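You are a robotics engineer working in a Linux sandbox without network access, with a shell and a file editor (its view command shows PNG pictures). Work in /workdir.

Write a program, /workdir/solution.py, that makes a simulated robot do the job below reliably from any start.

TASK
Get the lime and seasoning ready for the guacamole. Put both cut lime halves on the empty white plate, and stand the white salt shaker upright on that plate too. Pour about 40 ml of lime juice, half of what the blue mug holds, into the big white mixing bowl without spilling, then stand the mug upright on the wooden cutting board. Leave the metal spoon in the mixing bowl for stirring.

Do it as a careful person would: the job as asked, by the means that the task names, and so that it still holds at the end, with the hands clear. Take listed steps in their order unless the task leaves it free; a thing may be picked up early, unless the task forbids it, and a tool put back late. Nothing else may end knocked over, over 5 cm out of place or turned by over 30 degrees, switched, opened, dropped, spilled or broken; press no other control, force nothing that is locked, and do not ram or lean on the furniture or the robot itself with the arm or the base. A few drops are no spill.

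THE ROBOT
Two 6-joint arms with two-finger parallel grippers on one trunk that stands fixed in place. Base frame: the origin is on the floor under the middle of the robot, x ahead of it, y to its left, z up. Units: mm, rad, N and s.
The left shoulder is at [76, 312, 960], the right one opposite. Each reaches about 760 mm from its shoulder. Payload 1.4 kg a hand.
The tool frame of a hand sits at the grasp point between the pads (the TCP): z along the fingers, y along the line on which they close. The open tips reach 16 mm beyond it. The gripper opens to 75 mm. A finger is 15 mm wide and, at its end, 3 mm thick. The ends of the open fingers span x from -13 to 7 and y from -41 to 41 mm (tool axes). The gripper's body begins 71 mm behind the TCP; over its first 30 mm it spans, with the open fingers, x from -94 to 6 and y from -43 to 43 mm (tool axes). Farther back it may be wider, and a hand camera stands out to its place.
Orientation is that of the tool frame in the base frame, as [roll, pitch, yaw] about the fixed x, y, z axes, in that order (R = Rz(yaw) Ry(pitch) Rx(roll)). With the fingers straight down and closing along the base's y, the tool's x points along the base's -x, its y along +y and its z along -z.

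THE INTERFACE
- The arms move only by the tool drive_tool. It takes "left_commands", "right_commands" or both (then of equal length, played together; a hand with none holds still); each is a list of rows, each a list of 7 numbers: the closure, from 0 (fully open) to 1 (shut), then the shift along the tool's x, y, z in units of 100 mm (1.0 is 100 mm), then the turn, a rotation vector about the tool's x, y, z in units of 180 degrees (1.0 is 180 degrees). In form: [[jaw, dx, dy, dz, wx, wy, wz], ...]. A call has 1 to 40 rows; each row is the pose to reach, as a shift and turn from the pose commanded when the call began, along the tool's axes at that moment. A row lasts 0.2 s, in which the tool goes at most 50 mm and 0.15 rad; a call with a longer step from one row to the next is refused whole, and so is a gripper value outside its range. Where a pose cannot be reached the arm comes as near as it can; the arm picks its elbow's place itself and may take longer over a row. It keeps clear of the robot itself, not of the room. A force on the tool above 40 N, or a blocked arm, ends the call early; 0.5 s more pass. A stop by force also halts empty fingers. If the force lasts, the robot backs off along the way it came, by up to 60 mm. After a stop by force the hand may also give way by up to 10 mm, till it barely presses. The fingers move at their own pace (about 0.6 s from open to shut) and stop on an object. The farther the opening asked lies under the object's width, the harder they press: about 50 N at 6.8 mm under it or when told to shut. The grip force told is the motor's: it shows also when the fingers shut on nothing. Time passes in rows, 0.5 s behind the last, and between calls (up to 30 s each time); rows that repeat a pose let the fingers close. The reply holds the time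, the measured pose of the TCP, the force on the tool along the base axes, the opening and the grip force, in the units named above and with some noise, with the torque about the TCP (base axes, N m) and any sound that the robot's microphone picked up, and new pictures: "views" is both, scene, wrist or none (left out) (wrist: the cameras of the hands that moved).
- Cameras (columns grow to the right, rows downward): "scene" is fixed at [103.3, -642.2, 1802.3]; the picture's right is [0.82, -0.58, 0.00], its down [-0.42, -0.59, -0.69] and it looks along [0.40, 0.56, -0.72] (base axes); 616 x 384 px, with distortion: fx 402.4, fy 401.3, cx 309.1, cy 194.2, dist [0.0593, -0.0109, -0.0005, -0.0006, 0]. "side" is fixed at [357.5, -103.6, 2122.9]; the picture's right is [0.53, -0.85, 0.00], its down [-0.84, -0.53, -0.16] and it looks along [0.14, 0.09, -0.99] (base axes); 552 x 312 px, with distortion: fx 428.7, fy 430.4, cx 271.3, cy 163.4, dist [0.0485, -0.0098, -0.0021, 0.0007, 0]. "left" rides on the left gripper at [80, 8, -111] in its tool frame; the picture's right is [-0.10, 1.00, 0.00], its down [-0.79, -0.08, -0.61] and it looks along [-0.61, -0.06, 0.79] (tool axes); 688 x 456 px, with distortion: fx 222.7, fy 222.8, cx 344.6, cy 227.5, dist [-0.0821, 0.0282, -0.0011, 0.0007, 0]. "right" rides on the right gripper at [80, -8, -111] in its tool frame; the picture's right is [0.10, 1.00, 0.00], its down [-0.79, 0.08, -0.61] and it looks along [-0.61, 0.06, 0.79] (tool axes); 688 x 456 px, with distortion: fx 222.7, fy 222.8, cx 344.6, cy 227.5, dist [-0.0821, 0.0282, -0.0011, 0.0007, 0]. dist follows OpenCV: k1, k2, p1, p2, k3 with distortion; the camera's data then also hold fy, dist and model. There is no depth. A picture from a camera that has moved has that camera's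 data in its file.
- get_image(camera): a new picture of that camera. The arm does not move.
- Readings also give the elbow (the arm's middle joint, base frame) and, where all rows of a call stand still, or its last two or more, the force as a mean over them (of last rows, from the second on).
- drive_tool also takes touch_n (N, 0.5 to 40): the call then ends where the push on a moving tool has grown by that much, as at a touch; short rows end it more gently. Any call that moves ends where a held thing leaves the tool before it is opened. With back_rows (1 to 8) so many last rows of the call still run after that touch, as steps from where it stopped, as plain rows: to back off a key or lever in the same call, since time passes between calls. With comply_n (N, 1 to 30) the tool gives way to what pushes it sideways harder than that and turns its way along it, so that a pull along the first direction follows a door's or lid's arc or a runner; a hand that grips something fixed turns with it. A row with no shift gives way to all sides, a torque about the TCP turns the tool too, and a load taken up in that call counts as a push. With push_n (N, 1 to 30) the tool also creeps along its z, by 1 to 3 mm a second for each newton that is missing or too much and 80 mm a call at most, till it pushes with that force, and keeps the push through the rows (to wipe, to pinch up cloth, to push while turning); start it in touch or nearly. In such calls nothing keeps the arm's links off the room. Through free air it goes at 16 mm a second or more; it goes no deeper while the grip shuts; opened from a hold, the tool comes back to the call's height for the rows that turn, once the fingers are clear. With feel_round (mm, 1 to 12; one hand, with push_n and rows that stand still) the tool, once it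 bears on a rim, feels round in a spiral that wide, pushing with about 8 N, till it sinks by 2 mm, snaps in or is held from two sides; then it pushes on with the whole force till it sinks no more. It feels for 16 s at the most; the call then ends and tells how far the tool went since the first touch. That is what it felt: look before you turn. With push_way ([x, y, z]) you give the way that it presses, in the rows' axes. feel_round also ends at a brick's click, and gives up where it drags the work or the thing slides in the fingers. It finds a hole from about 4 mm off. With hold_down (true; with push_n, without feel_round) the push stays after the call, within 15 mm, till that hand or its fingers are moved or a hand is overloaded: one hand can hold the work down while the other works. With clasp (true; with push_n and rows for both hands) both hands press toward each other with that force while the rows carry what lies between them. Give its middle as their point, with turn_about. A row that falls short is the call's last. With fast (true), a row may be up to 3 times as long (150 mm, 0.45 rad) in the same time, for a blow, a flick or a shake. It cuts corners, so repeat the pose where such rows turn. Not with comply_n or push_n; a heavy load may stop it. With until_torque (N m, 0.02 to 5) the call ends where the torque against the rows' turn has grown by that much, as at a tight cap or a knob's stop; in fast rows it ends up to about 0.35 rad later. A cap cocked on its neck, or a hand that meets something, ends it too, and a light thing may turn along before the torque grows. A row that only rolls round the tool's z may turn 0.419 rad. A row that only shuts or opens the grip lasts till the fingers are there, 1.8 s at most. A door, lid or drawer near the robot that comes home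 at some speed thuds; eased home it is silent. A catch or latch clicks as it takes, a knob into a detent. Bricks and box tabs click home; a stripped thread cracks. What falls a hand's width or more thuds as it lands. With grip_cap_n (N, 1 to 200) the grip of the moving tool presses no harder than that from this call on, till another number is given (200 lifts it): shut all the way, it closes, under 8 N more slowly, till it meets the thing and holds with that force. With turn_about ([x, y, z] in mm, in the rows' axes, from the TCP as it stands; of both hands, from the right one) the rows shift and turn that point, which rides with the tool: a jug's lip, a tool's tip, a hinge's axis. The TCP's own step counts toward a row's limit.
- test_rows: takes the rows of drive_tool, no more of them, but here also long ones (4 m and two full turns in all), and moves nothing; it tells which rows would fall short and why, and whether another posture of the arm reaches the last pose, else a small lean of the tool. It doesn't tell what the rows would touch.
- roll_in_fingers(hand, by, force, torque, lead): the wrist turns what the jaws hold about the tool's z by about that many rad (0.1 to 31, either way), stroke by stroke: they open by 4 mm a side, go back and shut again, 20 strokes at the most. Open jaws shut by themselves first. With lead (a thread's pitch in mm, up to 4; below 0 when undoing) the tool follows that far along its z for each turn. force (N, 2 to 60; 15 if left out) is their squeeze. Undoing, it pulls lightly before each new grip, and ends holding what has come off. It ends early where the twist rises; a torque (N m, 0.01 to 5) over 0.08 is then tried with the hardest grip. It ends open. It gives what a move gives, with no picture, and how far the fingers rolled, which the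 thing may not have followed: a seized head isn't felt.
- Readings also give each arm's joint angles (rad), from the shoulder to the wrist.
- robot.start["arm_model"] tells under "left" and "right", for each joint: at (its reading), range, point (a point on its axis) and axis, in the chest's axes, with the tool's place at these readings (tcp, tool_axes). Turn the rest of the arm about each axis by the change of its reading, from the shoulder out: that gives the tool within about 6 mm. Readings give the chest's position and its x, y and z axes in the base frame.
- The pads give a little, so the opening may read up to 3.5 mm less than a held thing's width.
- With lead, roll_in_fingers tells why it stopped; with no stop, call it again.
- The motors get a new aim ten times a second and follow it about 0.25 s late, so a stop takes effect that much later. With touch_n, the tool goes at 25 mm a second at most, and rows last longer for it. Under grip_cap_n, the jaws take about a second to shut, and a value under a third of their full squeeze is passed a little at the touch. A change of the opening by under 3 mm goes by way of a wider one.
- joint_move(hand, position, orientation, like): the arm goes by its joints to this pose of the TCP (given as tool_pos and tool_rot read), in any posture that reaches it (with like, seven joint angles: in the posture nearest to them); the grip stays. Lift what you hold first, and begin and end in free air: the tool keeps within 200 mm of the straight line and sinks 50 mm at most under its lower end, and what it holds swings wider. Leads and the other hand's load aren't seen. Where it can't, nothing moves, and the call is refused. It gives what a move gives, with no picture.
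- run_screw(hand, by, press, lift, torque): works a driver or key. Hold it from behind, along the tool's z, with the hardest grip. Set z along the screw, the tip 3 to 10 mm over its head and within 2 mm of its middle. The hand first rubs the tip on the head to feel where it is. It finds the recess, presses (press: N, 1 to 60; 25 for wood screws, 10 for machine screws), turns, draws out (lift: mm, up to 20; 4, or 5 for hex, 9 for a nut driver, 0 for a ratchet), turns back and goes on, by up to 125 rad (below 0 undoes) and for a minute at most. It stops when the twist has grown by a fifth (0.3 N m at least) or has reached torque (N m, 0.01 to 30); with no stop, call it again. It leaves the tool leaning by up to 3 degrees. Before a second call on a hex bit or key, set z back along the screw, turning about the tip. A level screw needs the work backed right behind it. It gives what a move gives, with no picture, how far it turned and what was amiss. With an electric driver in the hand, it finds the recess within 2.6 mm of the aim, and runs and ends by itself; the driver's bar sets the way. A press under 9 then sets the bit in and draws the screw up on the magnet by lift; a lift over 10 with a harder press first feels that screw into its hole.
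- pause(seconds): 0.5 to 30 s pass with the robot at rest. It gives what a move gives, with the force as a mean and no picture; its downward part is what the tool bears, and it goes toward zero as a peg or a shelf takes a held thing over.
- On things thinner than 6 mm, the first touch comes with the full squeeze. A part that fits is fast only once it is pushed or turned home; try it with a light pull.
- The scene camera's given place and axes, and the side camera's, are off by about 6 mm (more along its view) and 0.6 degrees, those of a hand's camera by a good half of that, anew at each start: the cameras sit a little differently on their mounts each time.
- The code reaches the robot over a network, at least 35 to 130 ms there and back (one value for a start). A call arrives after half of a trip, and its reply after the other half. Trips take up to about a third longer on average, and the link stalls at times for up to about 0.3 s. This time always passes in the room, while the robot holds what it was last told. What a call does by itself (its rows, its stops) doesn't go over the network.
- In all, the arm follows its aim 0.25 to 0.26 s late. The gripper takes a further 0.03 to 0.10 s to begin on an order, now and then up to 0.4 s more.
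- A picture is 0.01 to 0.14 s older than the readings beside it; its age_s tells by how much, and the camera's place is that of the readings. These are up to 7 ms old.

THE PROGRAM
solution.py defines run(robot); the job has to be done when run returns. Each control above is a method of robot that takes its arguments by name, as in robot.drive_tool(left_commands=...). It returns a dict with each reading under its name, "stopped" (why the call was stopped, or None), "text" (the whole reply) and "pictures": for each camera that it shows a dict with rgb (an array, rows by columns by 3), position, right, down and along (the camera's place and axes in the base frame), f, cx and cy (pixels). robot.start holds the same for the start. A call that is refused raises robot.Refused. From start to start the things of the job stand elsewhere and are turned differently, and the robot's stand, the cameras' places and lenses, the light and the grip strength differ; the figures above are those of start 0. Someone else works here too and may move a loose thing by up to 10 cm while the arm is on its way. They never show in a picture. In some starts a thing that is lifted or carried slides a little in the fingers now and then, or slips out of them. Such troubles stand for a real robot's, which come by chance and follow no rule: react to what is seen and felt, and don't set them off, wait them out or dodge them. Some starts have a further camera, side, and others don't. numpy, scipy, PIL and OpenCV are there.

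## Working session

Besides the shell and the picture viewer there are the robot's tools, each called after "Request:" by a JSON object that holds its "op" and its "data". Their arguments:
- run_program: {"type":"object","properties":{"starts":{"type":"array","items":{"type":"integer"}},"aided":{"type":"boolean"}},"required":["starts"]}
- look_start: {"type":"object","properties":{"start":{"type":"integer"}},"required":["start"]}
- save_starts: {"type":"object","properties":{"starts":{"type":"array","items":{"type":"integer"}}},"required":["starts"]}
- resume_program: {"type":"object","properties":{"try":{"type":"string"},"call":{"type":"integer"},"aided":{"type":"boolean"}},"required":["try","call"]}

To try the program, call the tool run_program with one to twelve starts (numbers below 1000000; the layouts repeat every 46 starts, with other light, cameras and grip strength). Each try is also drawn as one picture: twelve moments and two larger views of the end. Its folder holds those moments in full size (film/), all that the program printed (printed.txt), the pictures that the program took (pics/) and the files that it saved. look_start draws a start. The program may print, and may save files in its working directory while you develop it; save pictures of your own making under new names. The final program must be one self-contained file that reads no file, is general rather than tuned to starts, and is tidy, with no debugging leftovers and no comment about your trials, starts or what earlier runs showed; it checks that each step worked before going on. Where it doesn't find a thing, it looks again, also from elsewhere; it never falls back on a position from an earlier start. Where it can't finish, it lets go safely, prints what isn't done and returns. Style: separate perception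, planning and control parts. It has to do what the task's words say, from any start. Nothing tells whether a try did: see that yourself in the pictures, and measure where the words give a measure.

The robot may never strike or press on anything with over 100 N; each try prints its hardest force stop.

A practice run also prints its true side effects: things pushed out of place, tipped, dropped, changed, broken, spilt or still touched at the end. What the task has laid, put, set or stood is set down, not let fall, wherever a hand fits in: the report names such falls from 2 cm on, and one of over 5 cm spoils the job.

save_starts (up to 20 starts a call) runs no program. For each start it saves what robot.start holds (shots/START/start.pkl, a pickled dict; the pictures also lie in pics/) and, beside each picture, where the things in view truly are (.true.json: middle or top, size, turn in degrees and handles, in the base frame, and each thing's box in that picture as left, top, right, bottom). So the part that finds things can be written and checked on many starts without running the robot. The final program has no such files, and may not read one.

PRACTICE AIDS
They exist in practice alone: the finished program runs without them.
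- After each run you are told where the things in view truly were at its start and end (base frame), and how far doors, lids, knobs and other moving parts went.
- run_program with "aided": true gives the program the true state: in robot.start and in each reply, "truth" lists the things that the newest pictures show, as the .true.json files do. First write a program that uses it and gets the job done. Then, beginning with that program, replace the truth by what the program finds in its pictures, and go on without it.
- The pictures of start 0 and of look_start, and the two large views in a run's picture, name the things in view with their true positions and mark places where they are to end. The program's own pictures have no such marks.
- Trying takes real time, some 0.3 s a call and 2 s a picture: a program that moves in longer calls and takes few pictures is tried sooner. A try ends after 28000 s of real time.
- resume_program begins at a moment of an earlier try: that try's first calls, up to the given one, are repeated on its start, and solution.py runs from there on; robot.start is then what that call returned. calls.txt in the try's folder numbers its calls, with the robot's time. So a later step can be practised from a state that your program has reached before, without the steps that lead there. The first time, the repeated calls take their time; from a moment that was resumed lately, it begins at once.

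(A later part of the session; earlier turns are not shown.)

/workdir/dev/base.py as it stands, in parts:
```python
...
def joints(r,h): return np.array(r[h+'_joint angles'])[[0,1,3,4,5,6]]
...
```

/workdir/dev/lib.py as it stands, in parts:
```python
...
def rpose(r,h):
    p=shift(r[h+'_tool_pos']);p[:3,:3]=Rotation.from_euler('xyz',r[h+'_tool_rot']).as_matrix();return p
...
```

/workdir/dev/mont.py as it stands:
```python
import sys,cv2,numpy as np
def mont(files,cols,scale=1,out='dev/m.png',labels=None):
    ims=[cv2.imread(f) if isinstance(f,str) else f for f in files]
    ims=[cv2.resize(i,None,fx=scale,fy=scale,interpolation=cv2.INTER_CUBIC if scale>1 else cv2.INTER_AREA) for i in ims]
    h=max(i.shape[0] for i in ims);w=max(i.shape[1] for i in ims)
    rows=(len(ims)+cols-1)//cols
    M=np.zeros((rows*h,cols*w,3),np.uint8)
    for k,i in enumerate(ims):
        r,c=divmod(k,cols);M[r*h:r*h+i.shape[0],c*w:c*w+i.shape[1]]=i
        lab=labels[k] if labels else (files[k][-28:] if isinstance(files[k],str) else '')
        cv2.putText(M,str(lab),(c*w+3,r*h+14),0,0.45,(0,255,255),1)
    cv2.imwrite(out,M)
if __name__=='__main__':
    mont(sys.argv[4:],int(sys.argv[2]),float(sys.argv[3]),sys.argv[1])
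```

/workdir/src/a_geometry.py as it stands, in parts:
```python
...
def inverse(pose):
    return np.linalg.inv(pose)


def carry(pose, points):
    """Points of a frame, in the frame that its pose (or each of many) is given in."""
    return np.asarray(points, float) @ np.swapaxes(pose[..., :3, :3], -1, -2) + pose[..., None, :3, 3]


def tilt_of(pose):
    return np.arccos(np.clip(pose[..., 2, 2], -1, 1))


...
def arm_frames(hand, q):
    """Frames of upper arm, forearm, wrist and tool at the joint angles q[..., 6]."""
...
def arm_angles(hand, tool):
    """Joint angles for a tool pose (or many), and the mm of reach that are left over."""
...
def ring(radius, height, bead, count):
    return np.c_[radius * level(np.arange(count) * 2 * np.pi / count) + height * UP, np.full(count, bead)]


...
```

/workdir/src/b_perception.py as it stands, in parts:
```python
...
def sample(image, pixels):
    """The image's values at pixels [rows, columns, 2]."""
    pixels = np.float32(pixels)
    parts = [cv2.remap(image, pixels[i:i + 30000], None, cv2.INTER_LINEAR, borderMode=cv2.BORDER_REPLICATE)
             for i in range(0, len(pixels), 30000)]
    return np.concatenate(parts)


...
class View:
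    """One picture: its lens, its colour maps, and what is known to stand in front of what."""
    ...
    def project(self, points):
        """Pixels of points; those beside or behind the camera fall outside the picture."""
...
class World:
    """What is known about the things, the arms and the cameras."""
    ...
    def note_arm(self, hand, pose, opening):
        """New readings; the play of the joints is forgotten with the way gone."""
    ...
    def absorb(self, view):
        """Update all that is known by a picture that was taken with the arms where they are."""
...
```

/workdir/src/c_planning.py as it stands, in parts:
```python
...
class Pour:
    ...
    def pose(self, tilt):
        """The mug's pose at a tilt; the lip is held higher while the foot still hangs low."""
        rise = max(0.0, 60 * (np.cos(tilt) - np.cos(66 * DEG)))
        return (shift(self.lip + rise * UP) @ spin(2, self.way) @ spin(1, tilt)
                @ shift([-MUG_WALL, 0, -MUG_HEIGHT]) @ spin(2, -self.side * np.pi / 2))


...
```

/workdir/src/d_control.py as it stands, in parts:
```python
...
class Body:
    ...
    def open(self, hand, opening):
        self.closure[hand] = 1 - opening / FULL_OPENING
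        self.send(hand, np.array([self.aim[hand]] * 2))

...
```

View /workdir/runs/008_start38/film.png

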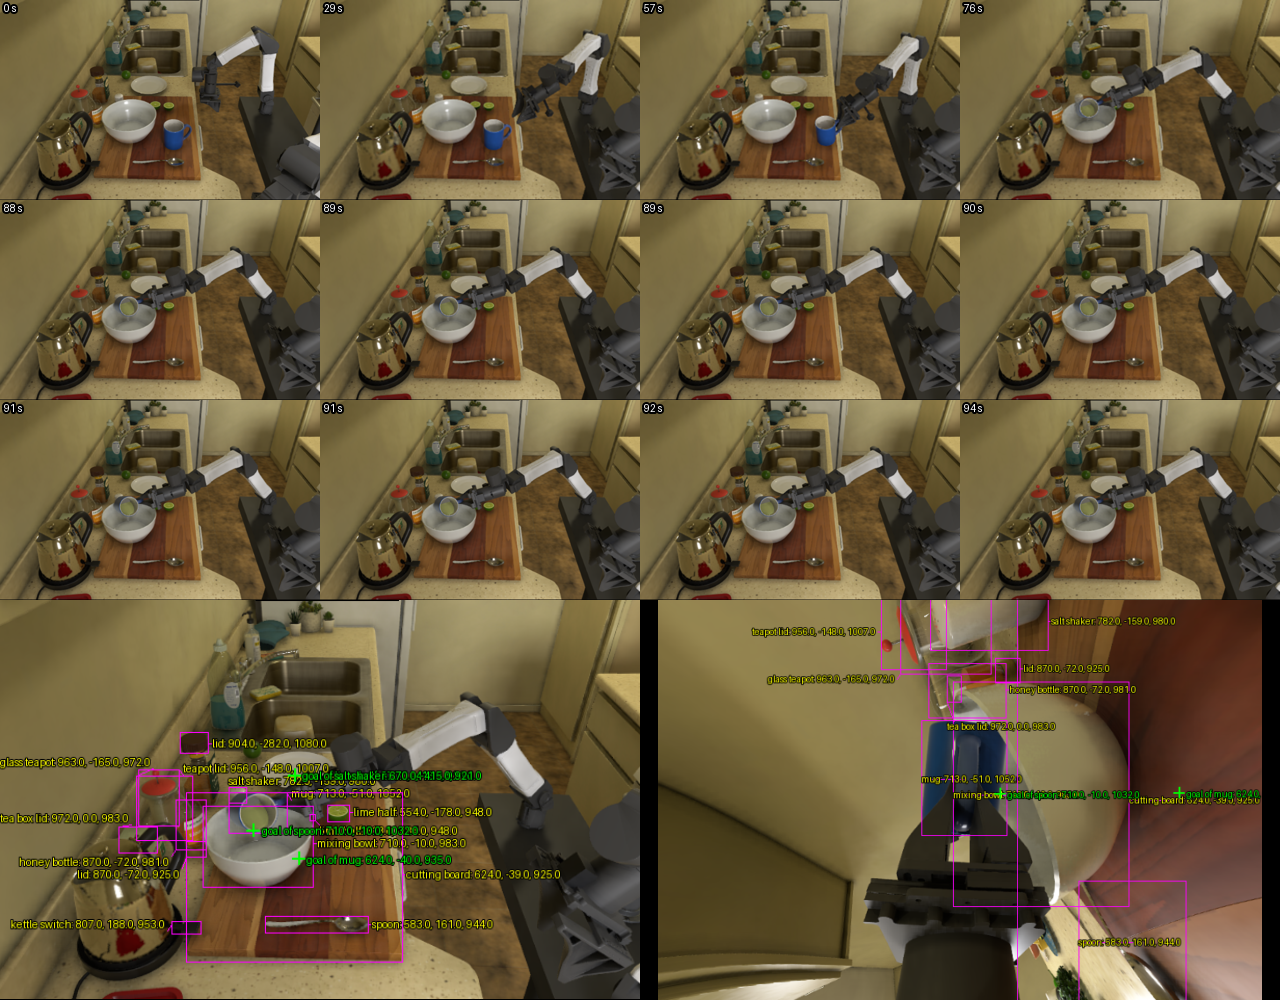

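```bash
cd /workdir && rm -f dev/m.png; cat > dev/v4.py <<'E'
exec(open('/workdir/dev/lib.py').read())
def rays(v,px):
    n=cv2.undistortPoints(np.float64(px).reshape(-1,1,2),np.array([[v.focal[0],0,v.centre[0]],[0,v.focal[1],v.centre[1]],[0,0,1]]),v.distortion)[:,0]
    return np.c_[n,np.ones(len(n))]@v.pose[:3,:3].T
FL=5.;R0,R1=34.,35.5
def rin(z):return R0+(R1-R0)*z/95
G=np.array([(x,y,z) for x in np.arange(-36,36.1,1.5) for y in np.arange(-36,36.1,1.5) for z in np.arange(FL+.5,95,1)]);G=G[np.hypot(G[:,0],G[:,1])<rin(G[:,2])]
def rimfit(v,pose):
    L=np.log(v.rgb+6);b=np.float32(L.sum(2)/3);best=None
    P=lambda r:v.project(carry(pose,ring(r,95.3,0,60)[:,:3]))
    a,c,e=P(37.2),P(33.7),P(40.7);S=np.array([(x,y) for x in np.arange(-4,4.1,.2) for y in np.arange(-4,4.1,.2)])[:,None]
    m=np.minimum(sample(b,a+S)-sample(b,c+S),sample(b,a+S)-sample(b,e+S)).clip(-.1,.3).mean(1)
    return S[m.argmax(),0],m.max()
def measure(v,pose):
    s,m=rimfit(v,pose)
    rim=v.project(carry(pose,ring(33,95,0,40)[:,:3]))+s;k=3;lo=rim.min(0);px=lo+np.stack(np.meshgrid(np.arange(0,np.ptp(rim[:,0]),1/k),np.arange(0,np.ptp(rim[:,1]),1/k)),-1)
    M=np.zeros(px.shape[:2],np.uint8);cv2.fillPoly(M,[np.int32(np.rint((rim-lo)*k))],1);c=sample(v.rgb,px)[M>0];px=px[M>0]
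    d=rays(v,px-s);g=(c[:,1]-c[:,2])/(c[:,1]+6);g=g-g.mean()
    H=np.sort(carry(pose,G)[:,2]);vols=np.arange(2,130,1.);lev=H[(vols*1000/2.25).astype(int)];sc=[]
    for l in lev:
        p=carry(inverse(pose),v.eye+d*((l-v.eye[2])/d[:,2])[:,None]);ins=(np.hypot(p[:,0],p[:,1])<rin(p[:,2]))&(p[:,2]>FL)&(p[:,2]<95);f=ins.mean()
        sc.append((g*ins).mean()/np.sqrt(f*(1-f)+1e-6)/g.std())
    k=np.argmax(sc);return vols[k],sc[k],lev[k],s
def show(v,pose,r,K=5):
    im=cv2.resize(np.uint8(np.clip(v.rgb[...,::-1]*1.3,0,255)),None,fx=K,fy=K,interpolation=cv2.INTER_CUBIC)
    pts=np.vstack([ring(rin(z),z,0,90)[:,:3] for z in np.arange(FL,95,.5)]+[ring(q,FL,0,90)[:,:3] for q in range(33)]);P=carry(pose,pts);P=P[np.abs(P[:,2]-r[2])<.26*(tilt_of(pose)<.1)+.1]
    for a in v.project(P)+r[3]:cv2.circle(im,tuple(((a+.5)*K).astype(int)),1,(0,0,255),-1)
    for a in v.project(carry(pose,np.vstack([ring(37.2,95.3,0,40),ring(R0,FL,0,40)])[:,:3]))+r[3]:cv2.circle(im,tuple(((a+.5)*K).astype(int)),1,(255,0,255),-1)
    c=(v.project(carry(pose,[[0,0,80]]))[0]*K).astype(int);return im[max(0,c[1]-130):c[1]+130,max(0,c[0]-140):c[0]+140]
def load(f):
    d=json.load(open(f[:-3]+'json'));d['rgb']=cv2.imread(f)[...,::-1];return d
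if __name__=='__main__':
  ims=[];labs=[]
  def do(v,pose,n):
    r=measure(v,pose);print(n,f'tilt {tilt_of(pose)/DEG:.1f} vol {r[0]} corr {r[1]:.2f} lev {r[2]:.0f}',r[3]);ims.append(show(v,pose,r));labs.append(f'{n} {r[0]}')
  for n in [32,40,47,51,61,82]:
    D,name,raw=pickle.load(open(f'runs/007_start38/w{n:03d}.pkl','rb'));w=World();w.__dict__=D;v=View(name,raw);w.absorb(v);do(v,w.pose('mug'),n)
  T={63:([672.8,-65.4,1073.4],[-1.82,0.352,-1.497]),72:([672.3,-64.3,1079.1],[-1.791,0.305,-1.494]),78:([672.0,-63.9,1081.3],[-1.772,0.277,-1.49]),84:([672.3,-63.4,1083.6],[-1.753,0.246,-1.48]),90:([671.0,-61.4,1087.5],[-1.735,0.213,-1.478]),96:([670.5,-60.7,1092.8],[-1.707,0.185,-1.479]),99:([670.4,-60.6,1094.7],[-1.703,0.169,-1.477]),102:([670.7,-60.5,1097.4],[-1.685,0.161,-1.473])}
  for n,(p,r) in T.items():
    D,name,raw=pickle.load(open(f'runs/007_start38/w068.pkl','rb'));w=World();w.__dict__=D
    w.note_arm('right',rpose({'r_tool_pos':p,'r_tool_rot':r},'r'),12.8);v=View('scene',load(f'runs/009_start38/pics/{n:03d}_scene.png'));w.absorb(v);do(v,w.pose('mug'),n)
  mont(ims,5,1,labels=labs)
E
export OMP_NUM_THREADS=1 OPENBLAS_NUM_THREADS=1; python dev/v4.py
```

```text
32 tilt 46.8 vol 76.0 corr 0.80 lev 1009 [-0.2  0.8]
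40 tilt 55.0 vol 72.0 corr 0.82 lev 1023 [-0.2  0.4]
47 tilt 60.1 vol 74.0 corr 0.82 lev 1032 [-0.4  0. ]
51 tilt 63.1 vol 80.0 corr 0.77 lev 1036 [ 1.  -0.2]
61 tilt 65.9 vol 18.0 corr 0.88 lev 1030 [-0.2  0. ]
82 tilt 75.8 vol 13.0 corr 0.91 lev 1039 [-0.2  0. ]
63 tilt 63.4 vol 79.0 corr 0.86 lev 1038 [-0.2  0.2]
72 tilt 66.6 vol 74.0 corr 0.87 lev 1043 [0.  0.2]
78 tilt 68.5 vol 71.0 corr 0.89 lev 1045 [0.  0.2]
84 tilt 70.6 vol 61.0 corr 0.89 lev 1046 [-0.2  0.2]
90 tilt 72.7 vol 51.0 corr 0.91 lev 1048 [-0.2 -0.2]
96 tilt 74.9 vol 42.0 corr 0.90 lev 1052 [-0.2  0.2]
99 tilt 75.8 vol 38.0 corr 0.91 lev 1053 [-0.2  0.4]
102 tilt 76.7 vol 34.0 corr 0.92 lev 1055 [0.  0.8]
```

View /workdir/dev/m.png

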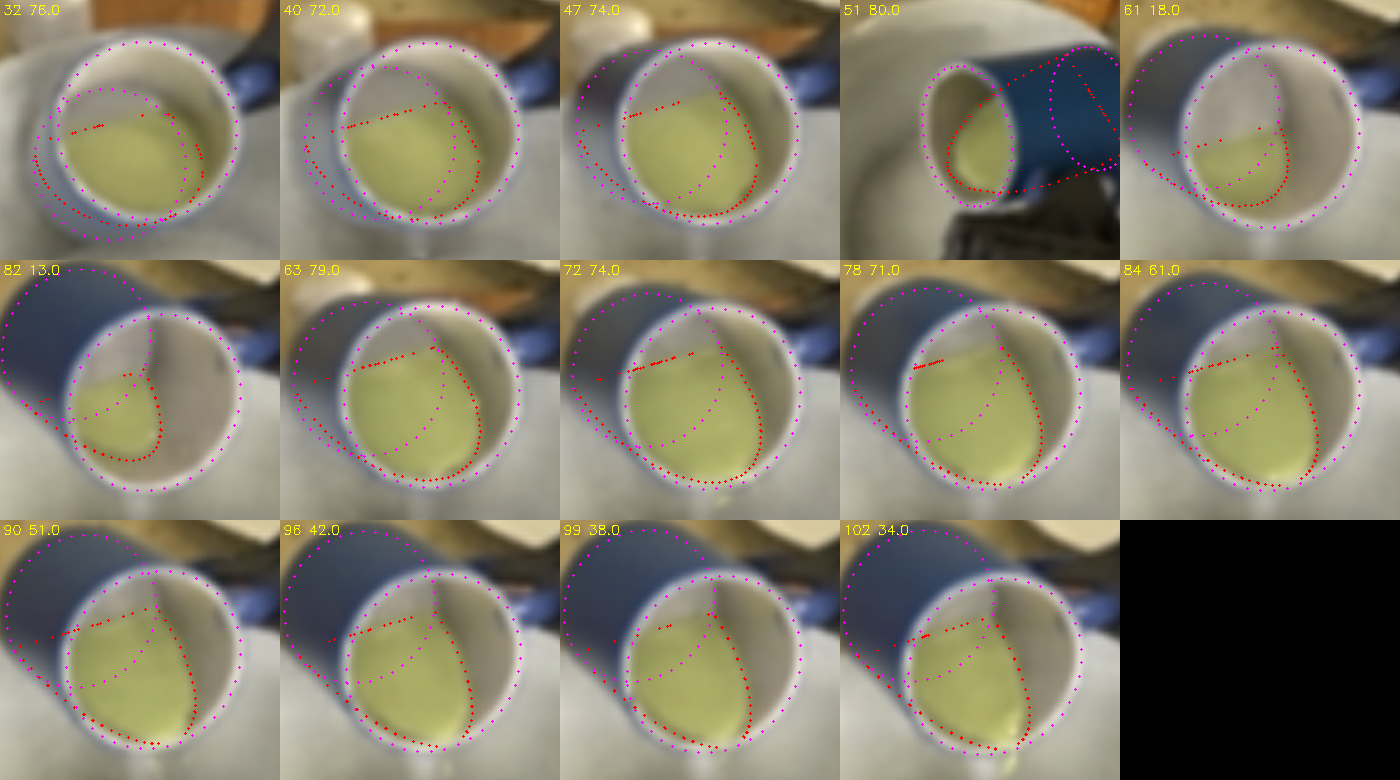

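```bash
cd /workdir && cat > dev/j1.py <<'E'
exec(open('/workdir/dev/lib.py').read())
np.set_printoptions(precision=2,suppress=True,linewidth=220,formatter={'float':lambda x:f'{x:6.2f}'})
def stream(run):
    f=open(f'runs/{run}/joints.pkl','rb');L=[]
    try:
        while 1:L.append(pickle.load(f))
    except EOFError:return L
def jz(h,q,p):
    z=lambda q:carry(arm_frames(h,q)[3],[p])[...,0,2]
    return (z(q+1e-4*np.eye(6))-z(q))/1e-4
if __name__=='__main__':
  prev={}
  for n,h,poses,read,ja,load,F in stream(sys.argv[1]):
    qa=arm_angles(h,poses[-1])[0];qr=arm_angles(h,read)[0]
    mv=(qr-prev.get(h,qr))/DEG;prev[h]=qr
    p={'mug':[-12,0,55]}.get(load,[0,0,0])
    print(n,h[0],str(load)[:3],'lead',(qa-qr)/DEG,'moved',np.round(mv,1),'arm',jz(h,qr,p)[1:5]/1000,F)
E
python dev/j1.py 007_start38 | cut -c1-200
```

```text
1 l Non lead [  0.19  -0.18  -0.64  -0.38  -0.48   0.06] moved [  0.00   0.00   0.00   0.00   0.00   0.00] arm [ -0.20  -0.28  -0.09  -0.02] [-0.5, 0.8, -3.6]
2 r Non lead [  0.19  -0.44  -0.49  -0.05   0.32   0.06] moved [  0.00   0.00   0.00   0.00   0.00   0.00] arm [ -0.21  -0.25   0.01  -0.00] [0.3, 0.1, -2.4]
3 r Non lead [ -0.43   0.28  -0.56   0.21  -0.54  -0.28] moved [-27.50 -10.50 -25.70  14.30 -15.10 -23.40] arm [ -0.20  -0.28  -0.09  -0.02] [0.8, 0.6, -0.9]
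8 r Non lead [ -0.50   0.31  -0.47   0.17  -0.58  -0.40] moved [  0.10  -0.00  -0.10   0.00   0.00   0.10] arm [ -0.20  -0.28  -0.09  -0.02] [-0.4, -0.2, 0.4]
9 r Non lead [  0.12   0.30   0.95  -0.93   0.33   0.22] moved [ 74.60  26.10  19.10 -75.10  37.90  34.30] arm [ -0.47  -0.43  -0.18   0.03] [-0.3, -0.8, 1.4]
13 r Non lead [ -0.32   0.41   0.29  -0.41  -0.34  -0.10] moved [ -0.70   5.50   0.80  -7.00  -0.30   0.40] arm [ -0.49  -0.43  -0.18   0.03] [1.1, 2.5, 2.0]
14 r Non lead [ -0.28   0.46   0.32  -0.25  -0.30  -0.11] moved [ -0.50   0.00   0.10  -0.30  -0.60  -0.30] arm [ -0.49  -0.43  -0.18   0.03] [-1.3, -0.7, 0.4]
18 r Non lead [  0.01   0.57  -0.57  -0.56   0.12  -0.09] moved [ -1.40   4.00   0.20  -3.30  -1.20  -0.50] arm [ -0.51  -0.43  -0.18   0.02] [-3.6, -3.2, -0.4]
19 r Non lead [  0.13   0.60  -0.51  -0.23   0.30  -0.14] moved [  0.20   0.10  -0.90  -0.50   0.30   0.00] arm [ -0.51  -0.43  -0.19   0.02] [-3.1, -2.4, -1.3]
20 r Non lead [  0.18   0.57  -0.47   0.12   0.21  -0.05] moved [  0.10   0.00   0.00  -0.00   0.30  -0.10] arm [ -0.51  -0.43  -0.19   0.02] [-2.3, -2.2, 0.7]
21 r Non lead [  0.18   0.57  -0.36  -0.05   0.12   0.00] moved [  0.00  -0.00  -0.10   0.50  -0.00   0.00] arm [ -0.51  -0.43  -0.18   0.02] [-1.5, -2.2, 0.3]
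22 r Non lead [  0.12   0.56  -0.36   0.07   0.07  -0.03] moved [  0.10   0.00   0.00  -0.10   0.10   0.00] arm [ -0.51  -0.43  -0.18   0.02] [-1.2, -0.4, 0.4]
23 r mug lead [  0.30  -0.97  -0.74   0.47   0.30  -0.07] moved [  0.00   0.00  -1.90   3.40   0.10   0.10] arm [ -0.56  -0.48  -0.23   0.04] [0.7, -1.3, -4.9]
24 r mug lead [  0.25  -2.31  -1.00  -3.31   1.36   0.23] moved [  2.40  -7.20   3.20   9.90   0.90   1.00] arm [ -0.51  -0.46  -0.21   0.05] [3.8, 3.9, -2.9]
30 r mug lead [ -0.25  -2.52  -0.56  -4.54   0.03  -0.45] moved [-20.00  32.70 -44.60  -0.90  -8.70 -59.80] arm [ -0.69  -0.51  -0.25   0.03] [9.5, 5.3, 0.0]
34 r mug lead [  0.04  -2.36  -0.33  -5.22   1.09  -0.86] moved [  0.40  -1.30   4.40  -5.60   1.60  -6.70] arm [ -0.69  -0.51  -0.26   0.03] [3.1, 2.1, -2.9]
35 r mug lead [  0.02  -3.14  -1.16  -6.14   1.17  -0.62] moved [ -0.00  -0.80   0.40  -0.80   0.80  -1.30] arm [ -0.69  -0.51  -0.26   0.03] [5.3, 2.7, -2.6]
41 r mug lead [  0.33  -2.90  -0.92  -6.14   1.23  -1.17] moved [  0.40  -0.70   2.90  -4.80   1.70  -4.20] arm [ -0.68  -0.51  -0.26   0.03] [6.1, 4.2, -3.2]
42 r mug lead [  0.30  -2.89  -1.38  -6.08   1.22  -0.78] moved [  0.30  -0.00  -0.10  -0.00   0.20  -0.70] arm [ -0.68  -0.51  -0.26   0.03] [9.9, 5.4, -2.6]
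48 r mug lead [  0.37  -3.03  -0.80  -6.18   1.03  -0.77] moved [  0.40  -0.00   1.30  -3.00   1.20  -3.00] arm [ -0.69  -0.51  -0.26   0.02] [7.8, 3.2, -2.3]
49 r mug lead [  0.24  -2.90  -1.04  -5.96   0.78  -0.39] moved [  0.20  -0.10   0.40  -0.20   0.10   0.00] arm [ -0.68  -0.51  -0.26   0.02] [3.9, 1.7, -3.5]
55 r mug lead [  0.35  -2.69  -0.55  -5.24   1.04  -0.92] moved [  0.30  -0.40   1.60  -4.20   0.60  -2.50] arm [ -0.69  -0.52  -0.26   0.02] [7.9, 4.4, -2.6]
56 r mug lead [  0.32  -2.64  -0.49  -5.11   1.02  -0.90] moved [  0.00  -0.00   0.20  -0.10   0.00  -0.20] arm [ -0.69  -0.52  -0.26   0.02] [6.7, 3.4, -2.4]
62 r mug lead [  0.24  -2.68  -0.21  -5.62   0.88  -1.00] moved [  0.40  -0.10   1.30  -2.50   0.80  -3.10] arm [ -0.68  -0.52  -0.26   0.02] [6.0, 2.9, -2.9]
63 r mug lead [  0.17  -2.68  -0.51  -5.11   0.75  -0.85] moved [ -0.00   0.00   0.60  -0.50  -0.00  -0.20] arm [ -0.68  -0.51  -0.26   0.02] [4.3, 2.0, -2.7]
69 r mug lead [  0.38  -2.53  -0.27  -5.81   1.09  -1.00] moved [  0.10  -0.20   1.20  -2.20   0.30  -3.00] arm [ -0.68  -0.51  -0.27   0.02] [5.2, 2.5, -3.2]
70 r mug lead [  0.44  -2.45  -0.48  -5.87   1.26  -1.01] moved [  0.10  -0.10   0.10   0.10   0.10   0.00] arm [ -0.68  -0.51  -0.26   0.02] [6.7, 4.8, -1.1]
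76 r mug lead [  0.31  -2.31  -0.89  -5.06   0.64  -0.64] moved [  0.50  -0.10   1.80  -4.20   1.30  -4.30] arm [ -0.68  -0.51  -0.26   0.01] [6.4, 3.1, -2.8]
77 r mug lead [  0.23  -2.28  -1.58  -4.82   0.30  -0.43] moved [  0.00  -0.00   0.00  -0.20  -0.10   0.10] arm [ -0.68  -0.51  -0.26   0.01] [1.7, -0.5, -4.9]
83 r mug lead [ -0.20  -1.45  -1.79  -4.06   0.02  -0.22] moved [ -2.90  -0.00 -12.70  22.30  -8.30  27.40] arm [ -0.69  -0.52  -0.27   0.02] [-4.6, -1.6, -5.9]
87 r mug lead [  0.16  -0.98  -0.15  -4.99  -0.07   0.09] moved [ 10.00 -34.80  48.90  -0.80 -12.20  47.70] arm [ -0.51  -0.49  -0.24   0.00] [0.5, -0.1, -1.5]
91 r mug lead [  0.07   0.66  -0.75  -0.79  -0.34   0.22] moved [  0.20   6.90  -0.60 -11.70  -0.00   0.00] arm [ -0.55  -0.50  -0.26   0.00] [-3.7, -3.4, -0.7]
92 r mug lead [  0.15   0.22  -0.69  -1.30  -0.55   0.07] moved [ -0.10   0.80  -0.90   0.10  -0.30   0.20] arm [ -0.55  -0.50  -0.26   0.00] [-3.9, -4.2, -2.1]
93 r mug lead [  0.16  -0.22  -0.61  -1.84  -0.72   0.16] moved [  0.10  -0.00  -0.00   0.00  -0.00  -0.30] arm [ -0.55  -0.50  -0.26   0.00] [-2.3, -1.9, -2.0]
94 r mug lead [  0.19  -0.62  -0.44  -2.46  -0.80   0.19] moved [ -0.00  -0.00  -0.10   0.10  -0.10   0.10] arm [ -0.56  -0.50  -0.26   0.00] [0.1, 0.3, -2.7]
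98 r mug lead [  0.18   0.45  -0.90  -1.40  -0.74   0.21] moved [ -0.00   2.30  -0.50  -3.60  -0.30   0.00] arm [ -0.57  -0.50  -0.26   0.00] [-4.3, -3.1, 0.1]
99 r mug lead [  0.17   0.66  -0.77  -0.76  -0.51   0.13] moved [  0.00   0.50  -0.40  -0.20  -0.20   0.10] arm [ -0.57  -0.50  -0.26   0.00] [-3.8, -2.5, -0.2]
100 r mug lead [  0.12   0.74  -0.44  -0.29  -0.43   0.03] moved [  0.00   0.10  -0.20   0.20   0.20   0.00] arm [ -0.57  -0.50  -0.26   0.00] [-4.1, -3.7, -0.6]
101 r mug lead [  0.14   0.79  -0.49  -0.47  -0.64   0.01] moved [ -0.00  -0.00   0.00   0.20   0.20   0.00] arm [ -0.57  -0.50  -0.26   0.00] [-0.1, 0.3, 0.9]
102 r Non lead [  0.17  -0.62   0.54   0.11  -0.10   0.14] moved [  0.10 -10.50   1.20   8.40  -0.30   0.00] arm [ -0.48  -0.46  -0.21   0.00] [4.1, 0.9, 1.4]
106 r Non lead [ -0.98  -0.13  -0.68   0.42  -0.69  -0.93] moved [-63.60 -24.00 -25.40  84.10 -14.80 -21.60] arm [ -0.21  -0.29  -0.10  -0.02] [0.7, 0.6, -2.3]
```

```bash
cd /workdir && grep -n "call\|!!\|^[A-Z]" runs/006_start0/log.txt | cut -c1-150 | sed -n 1,90p
```

```text
1:    !! None left joints allow a turn about the tool's z of: [1.745, -2.793]
2:    call 1 t=2.2 l rows 8 at [ 268.8  380.1 1148.2] p35 lead [ 1.7 -1.2  4.1] F [-0.6, 0.2, -1.1] w 75.1 g 0.0 
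3:    !! None right joints allow a turn about the tool's z of: [2.094, -2.094]
4:    call 2 t=4.0 r rows 6 at [ 293.6 -297.6  993.1] p10 lead [ 1.2 -0.3  3.7] F [0.7, -0.7, -2.4] w 74.8 g 0.1 
5:    !! None right joints allow a turn about the tool's z of: [2.793, -1.745]
6:    call 3 t=6.0 r rows 7 at [ 268.1 -380.9 1149.7] p35 lead [ 2.   0.8 -0.8] F [-1.6, 3.9, -5.4] w 74.8 g 0.1 
7:SURVEY cpu 1
36:TAKE first lime right cpu 15
37:PARK left cpu 15
38:    !! None right joints allow a turn about the tool's z of: [2.793, -1.745]
39:    call 8 t=21.6 r rows 2 at [ 266.3 -384.  1150.4] p36 lead [ 2.   0.9 -1.4] F [-0.4, 1.6, -2.1] w 74.8 g 0.0 
40:    !! None right joints allow a turn about the tool's z of: [2.094, -2.094]
41:    call 9 t=24.8 r rows 13 at [ 518.7 -188.3 1017.9] p46 lead [ 1.6  1.9 -6.8] F [0.3, -1.1, 1.8] w 74.8 g 0.1 
43:    !! None right joints allow a turn about the tool's z of: [2.094, -2.094]
44:    call 11 t=27.3 r rows 6 at [ 538.4 -182.9  983. ] p46 lead [ 0.1  0.9 -7.1] F [-0.4, -0.8, 1.7] w 74.8 g 0.0 
45:    !! None right joints allow a turn about the tool's z of: [2.094, -2.094]
46:    call 12 t=28.5 r rows 3 at [ 538.2 -182.8  979. ] p46 lead [-0.3  0.9 -7.3] F [0.5, -1.1, 0.9] w 74.8 g 0.0 
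49:    !! None right joints allow a turn about the tool's z of: [2.094, -2.094]
50:    call 14 t=30.8 r rows 5 at [ 549.7 -179.4  955.3] p46 lead [-0.5  0.3 -5.5] F [-1.2, -0.9, 1.3] w 74.8 g 0.0 
51:    !! None right joints allow a turn about the tool's z of: [2.094, -2.094]
52:    call 15 t=32.0 r rows 3 at [ 550.  -179.5  954.5] p46 lead [-0.9 -0.  -3.1] F [0.3, -0.1, 2.1] w 74.8 g 0.1 
53:    !! None right joints allow a turn about the tool's z of: [2.094, -2.094]
54:    call 16 t=33.2 r rows 3 at [ 548.7 -180.4  953.7] p46 lead [0.1 0.5 0. ] F [-3.0, -0.5, -1.0] w 74.8 g 0.2 
55:    !! None right joints allow a turn about the tool's z of: [2.094, -2.094]
56:    call 17 t=34.4 r rows 3 at [ 549.1 -180.5  955.6] p46 lead [0.6 1.1 1.3] F [-3.2, -1.0, -1.7] w 74.8 g 0.1 
58:    !! None right joints allow a turn about the tool's z of: [2.094, -2.094]
59:    call 18 t=37.4 r rows 3 at [ 549.9 -180.1  956.9] p46 lead [-0.2  0.7  0. ] F [-1.4, 0.0, 0.7] w 47.6 g 11.8 {'grip_cap_n': 14}
60:    !! None right joints allow a turn about the tool's z of: [2.094, -2.094]
61:    call 19 t=39.0 r rows 5 at [ 545.9 -180.6  964.7] p45 lead [ 1.7  0.5 10.6] F [1.8, -0.5, -2.1] w 47.6 g 11.8 
63:    !! None right joints allow a turn about the tool's z of: [2.094, -2.094]
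64:    call 20 t=40.6 r rows 5 at [ 520.6 -187.4 1005.9] p45 lead [-1.3  0.3  7.9] F [2.9, 1.9, -0.9] w 47.6 g 11.8 
68:SET_DOWN first lime cpu 17
69:    !! None right joints allow a turn about the tool's z of: [2.094, -2.094]
70:    call 22 t=44.4 r rows 12 at [ 558.1 -414.2  998.4] p47 lead [ 1.8 -2.3 -1. ] F [-1.8, 1.3, 1.2] w 47.6 g 11.3 
73:    !! None right joints allow a turn about the tool's z of: [2.269, -1.92]
74:    call 24 t=47.3 r rows 7 at [ 576.1 -431.8  955.9] p46 lead [ 3.9 -3.9  0.6] F [-4.9, 2.0, -1.4] w 47.6 g 11.5 
75:    !! None right joints allow a turn about the tool's z of: [2.269, -1.92]
76:    call 25 t=48.5 r rows 3 at [ 578.5 -435.9  958.1] p47 lead [ 4.2 -2.9  0.8] F [-4.4, 1.4, -1.7] w 47.6 g 11.1 
80:    !! None right joints allow a turn about the tool's z of: [2.269, -1.92]
81:    call 27 t=50.9 r rows 6 at [ 586.1 -437.3  942.9] p47 lead [ 5.6 -1.7  0.4] F [-4.7, 1.8, -1.2] w 47.6 g 11.5 
82:    !! None right joints allow a turn about the tool's z of: [2.269, -1.92]
83:    call 28 t=52.1 r rows 3 at [ 587.9 -436.1  942.8] p47 lead [ 5.6 -0.5  0.4] F [-4.9, 1.7, -0.8] w 47.6 g 12.0 
85:LET_GO right cpu 19
86:    !! None right joints allow a turn about the tool's z of: [2.269, -1.92]
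87:    call 29 t=54.1 r rows 2 at [ 587.4 -437.   942.6] p47 lead [6.1 0.4 0.6] F [0.1, 0.1, 0.3] w 62.5 g 0.0 
88:    !! None right joints allow a turn about the tool's z of: [2.269, -1.92]
89:    call 30 t=56.1 r rows 7 at [ 561.5 -436.5  989.2] p47 lead [-0.5 -1.3 10.7] F [1.0, -0.1, -1.8] w 62.5 g 0.1 
93:TAKE second lime right cpu 20
94:PARK left cpu 20
95:    !! None right joints allow a turn about the tool's z of: [2.269, -1.92]
96:    call 32 t=58.1 r rows 2 at [ 562.7 -435.7  989.2] p47 lead [-0.5 -0.9 10.4] F [1.0, -0.6, -2.0] w 74.4 g 0.1 
97:    !! None right joints allow a turn about the tool's z of: [2.094, -2.094]
98:    call 33 t=60.5 r rows 9 at [ 581.6 -192.  1016. ] p46 lead [ 1.   1.  -5.3] F [-6.8, -1.7, -2.5] w 74.4 g 0.1 
100:    !! None right joints allow a turn about the tool's z of: [2.094, -2.094]
101:    call 35 t=62.9 r rows 6 at [ 599.6 -188.5  982.3] p46 lead [ 1.8  1.8 -7. ] F [-0.1, -0.3, 1.7] w 74.4 g 0.0 
102:    !! None right joints allow a turn about the tool's z of: [2.094, -2.094]
103:    call 36 t=64.1 r rows 3 at [ 602.3 -187.3  976.7] p46 lead [ 1.5  1.8 -5.2] F [-1.1, -0.1, 0.4] w 74.4 g 0.1 
104:    !! None right joints allow a turn about the tool's z of: [2.094, -2.094]
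105:    call 37 t=65.3 r rows 3 at [ 602.3 -187.3  976.8] p46 lead [ 1.3  1.8 -3.4] F [-3.9, -1.1, -1.5] w 74.4 g 0.0 
106:    !! None right joints allow a turn about the tool's z of: [2.094, -2.094]
107:    call 38 t=66.5 r rows 3 at [ 602.2 -187.   976.9] p46 lead [ 1.3  1.6 -1.7] F [-4.4, -1.0, -1.6] w 74.4 g 0.1 
110:    !! None right joints allow a turn about the tool's z of: [2.094, -2.094]
111:    call 40 t=68.7 r rows 5 at [ 611.8 -185.   956.2] p46 lead [ 3.4  2.1 -2.9] F [0.4, 0.1, 0.4] w 74.4 g 0.0 
112:    !! None right joints allow a turn about the tool's z of: [2.094, -2.094]
113:    call 41 t=69.9 r rows 3 at [ 614.6 -184.7  957.1] p46 lead [ 2.8  1.9 -3.2] F [-3.3, -1.3, 1.4] w 74.4 g 0.1 
115:    !! None right joints allow a turn about the tool's z of: [2.094, -2.094]
116:    call 42 t=73.1 r rows 3 at [ 614.9 -184.7  956.9] p46 lead [ 2.5  1.9 -3. ] F [-4.0, -2.0, 0.1] w 48.1 g 9.5 {'grip_cap_n': 14}
117:    !! None right joints allow a turn about the tool's z of: [2.094, -2.094]
118:    call 43 t=74.7 r rows 5 at [ 614.3 -184.3  969.3] p46 lead [1.6 1.2 3.1] F [-4.0, -1.6, -1.8] w 48.1 g 8.8 
120:    !! None right joints allow a turn about the tool's z of: [2.094, -2.094]
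121:    call 44 t=76.2 r rows 5 at [ 590.3 -189.7 1006.2] p46 lead [-2.6  0.6  5.1] F [4.7, 0.7, 1.0] w 48.1 g 8.8 
125:SET_DOWN second lime cpu 21
126:    !! None right joints allow a turn about the tool's z of: [1.745, -2.269]
127:    call 46 t=80.2 r rows 14 at [ 630.7 -449.   998.6] p46 lead [-0.5 -3.6 -2.6] F [-7.5, 1.6, -4.2] w 48.1 g 8.7 
130:    !! None right joints allow a turn about the tool's z of: [1.92, -2.094]
131:    call 48 t=83.2 r rows 7 at [ 645.9 -463.3  959.6] p46 lead [ 2.7 -3.  -4.7] F [-2.8, 2.2, -0.4] w 48.1 g 9.3 
132:    !! None right joints allow a turn about the tool's z of: [1.92, -2.094]
133:    call 49 t=84.4 r rows 3 at [ 649.2 -465.1  957.6] p47 lead [ 3.2 -2.8 -3.8] F [-3.8, 2.1, -0.7] w 48.1 g 9.3 
137:    !! None right joints allow a turn about the tool's z of: [1.92, -2.094]
138:    call 51 t=86.7 r rows 5 at [ 657.5 -468.3  942.8] p47 lead [ 2.7 -3.  -4.7] F [-7.2, 2.8, -0.6] w 48.1 g 9.7 
140:LET_GO right cpu 23
141:    !! None right joints allow a turn about the tool's z of: [1.92, -2.094]
142:    call 52 t=88.5 r rows 2 at [ 657.7 -466.9  943.2] p47 lead [ 2.5 -4.4 -5.1] F [0.9, -1.0, -0.3] w 62.0 g 0.1 
143:    !! None right joints allow a turn about the tool's z of: [1.92, -2.094]
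144:    call 53 t=90.5 r rows 7 at [ 633.4 -459.6  989. ] p47 lead [-2.4  1.9  6.4] F [6.6, -1.6, 1.5] w 62.0 g 0.1 
148:TAKE salt right cpu 24
149:PARK left cpu 24
150:    !! None right joints allow a turn about the tool's z of: [1.92, -2.094]
151:    call 55 t=94.0 r rows 2 at [ 633.4 -462.3  988.2] p47 lead [-2.4  2.3  6.7] F [-0.2, 0.7, -0.5] w 71.8 g 0.0 
152:    !! None right joints allow a turn about the tool's z of: [2.094, -1.92]
```

```bash
cd /workdir && grep -n "call\|^[A-Z]" runs/006_start0/log.txt | cut -c1-130 | tail -24; grep -h '!!' runs/00[67]*/log.txt | grep -v "joints allow a turn about the tool's z of: \[[-0-9., ]*\]$" | sort | uniq -c | head; grep "world\|arm " runs/006_start0/log.txt | tail -10
```

```text
151:    call 55 t=94.0 r rows 2 at [ 633.4 -462.3  988.2] p47 lead [-2.4  2.3  6.7] F [-0.2, 0.7, -0.5] w 71.8 g 0.0 
153:    call 56 t=96.6 r rows 10 at [ 696.9 -201.  1052.2] p70 lead [-0.6  1.3 10.7] F [6.0, 0.3, 2.0] w 71.8 g 0.1 
156:    call 58 t=99.0 r rows 6 at [ 721.6 -197.8 1039. ] p71 lead [ 3.1  1.6 -4.4] F [-6.2, -1.2, -1.1] w 71.8 g 0.0 
158:    call 59 t=100.4 r rows 4 at [ 726.1 -197.8 1032.3] p72 lead [ 1.9  1.5 -6.5] F [-8.1, -2.0, -1.6] w 71.8 g 0.1 
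160:    call 60 t=101.6 r rows 3 at [ 726.  -197.4 1032.2] p71 lead [ 0.9  0.9 -8.5] F [-4.6, 0.5, 0.0] w 71.8 g 0.0 
162:    call 61 t=102.8 r rows 3 at [ 724.9 -197.3 1030.2] p71 lead [ 0.9  0.2 -8.4] F [-5.5, -0.5, -1.1] w 71.8 g 0.0 
166:    call 63 t=104.9 r rows 5 at [ 741.8 -193.6 1011.9] p71 lead [ 1.3 -1.  -8. ] F [-7.4, -0.5, -1.7] w 71.8 g 0.1 
168:    call 64 t=106.1 r rows 3 at [ 742.8 -194.2 1012.4] p71 lead [ 1.3 -2.2 -7.7] F [-7.4, -1.1, -1.3] w 71.8 g 0.1 
171:    call 65 t=108.9 r rows 3 at [ 744.2 -194.3 1012.6] p71 lead [-0.1 -2.1 -7.9] F [-2.6, 0.4, 0.1] w 39.5 g 25.1 {'grip_cap_n
173:    call 66 t=110.4 r rows 5 at [ 738.6 -194.8 1014.1] p69 lead [ 3.6 -1.   7.9] F [-8.3, -1.1, -3.9] w 39.5 g 25.3 
176:    call 67 t=112.0 r rows 5 at [ 698.  -201.5 1026.6] p67 lead [ 2.8 -0.8 24.1] F [7.2, 1.3, 0.1] w 39.5 g 24.7 
187:SET_DOWN salt cpu 30
189:    call 71 t=120.0 r rows 14 at [ 589.9 -404.7 1031.8] p70 lead [ 2.7 -1.9 10.1] F [2.0, 0.2, 0.2] w 39.5 g 25.7 
193:    call 73 t=122.8 r rows 7 at [ 619.3 -408.2  998.4] p70 lead [ 6.8 -0.1 10.3] F [-7.4, 1.6, -1.9] w 39.5 g 25.6 
195:    call 74 t=124.1 r rows 4 at [ 625.9 -408.1 1009.8] p72 lead [ 6.3  0.9 12.5] F [-4.3, 0.8, -1.8] w 39.5 g 24.9 
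197:    call 75 t=125.3 r rows 3 at [ 626.4 -407.5 1010.4] p72 lead [ 5.5  1.2 14.1] F [-4.0, 0.6, -1.9] w 39.5 g 25.1 
199:    call 76 t=126.5 r rows 3 at [ 626.4 -407.1 1010.5] p72 lead [ 4.   1.2 14.2] F [-2.1, 0.3, -0.8] w 39.5 g 24.9 
211:    call 80 t=131.4 r rows 6 at [ 635.2 -407.2  998.8] p72 lead [ 8.4  0.8 13.5] F [-5.4, -0.1, -1.3] w 39.5 g 25.4 
213:    call 81 t=132.6 r rows 3 at [ 639.5 -407.7  999.7] p72 lead [ 7.6  0.6 13.3] F [-6.0, 0.8, -1.5] w 39.5 g 25.6 
215:LET_GO right cpu 34
217:    call 82 t=134.4 r rows 2 at [ 638.4 -408.9  998.3] p72 lead [ 8.7  1.8 14.7] F [0.8, -0.2, -0.1] w 60.4 g 0.3 
219:    call 83 t=136.4 r rows 7 at [ 606.5 -405.5 1056.8] p72 lead [-6.7 -0.3  0.3] F [4.7, 0.1, 0.9] w 60.4 g 0.0 
222:PARK right cpu 34
224:    call 85 t=139.9 r rows 12 at [ 304.1 -393.  1164.1] p35 lead [-36.   13.6 -13.4] F [2.7, 0.6, 1.6] w 60.4 g 0.0 
  world board [620.3 -40.4 914.9] yaw 1 tilt 0
  world bowl [706.6 -10.3 934.9] yaw 0 tilt 0
  world mug [472.4 -29.  935. ] yaw 75 tilt 0
  world plate [ 633.  -434.3  915.3] yaw 0 tilt 0
  world first lime [ 580.8 -456.1  921.2] yaw 0 tilt 0
  world second lime [ 657.5 -467.1  921.2] yaw -34 tilt 0
  world salt [ 643.3 -409.   921.2] yaw -11 tilt 0
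  world spoon [545.7 170.2 935. ] yaw 176 tilt 0
  arm left [-0.2  0.5  0.3  2.3 -1.   1.9  5.   2.6 -1.2 -0.2  0.1  0.1] mount [ 0.9 -0.6 -3.5]
  arm right [-0.1 -0.   0.5 -1.3 -0.7  0.2 -4.3 -2.1 -0.5 -0.  -0.3 -0. ] mount [-0.3 -1.3  6.5]
```

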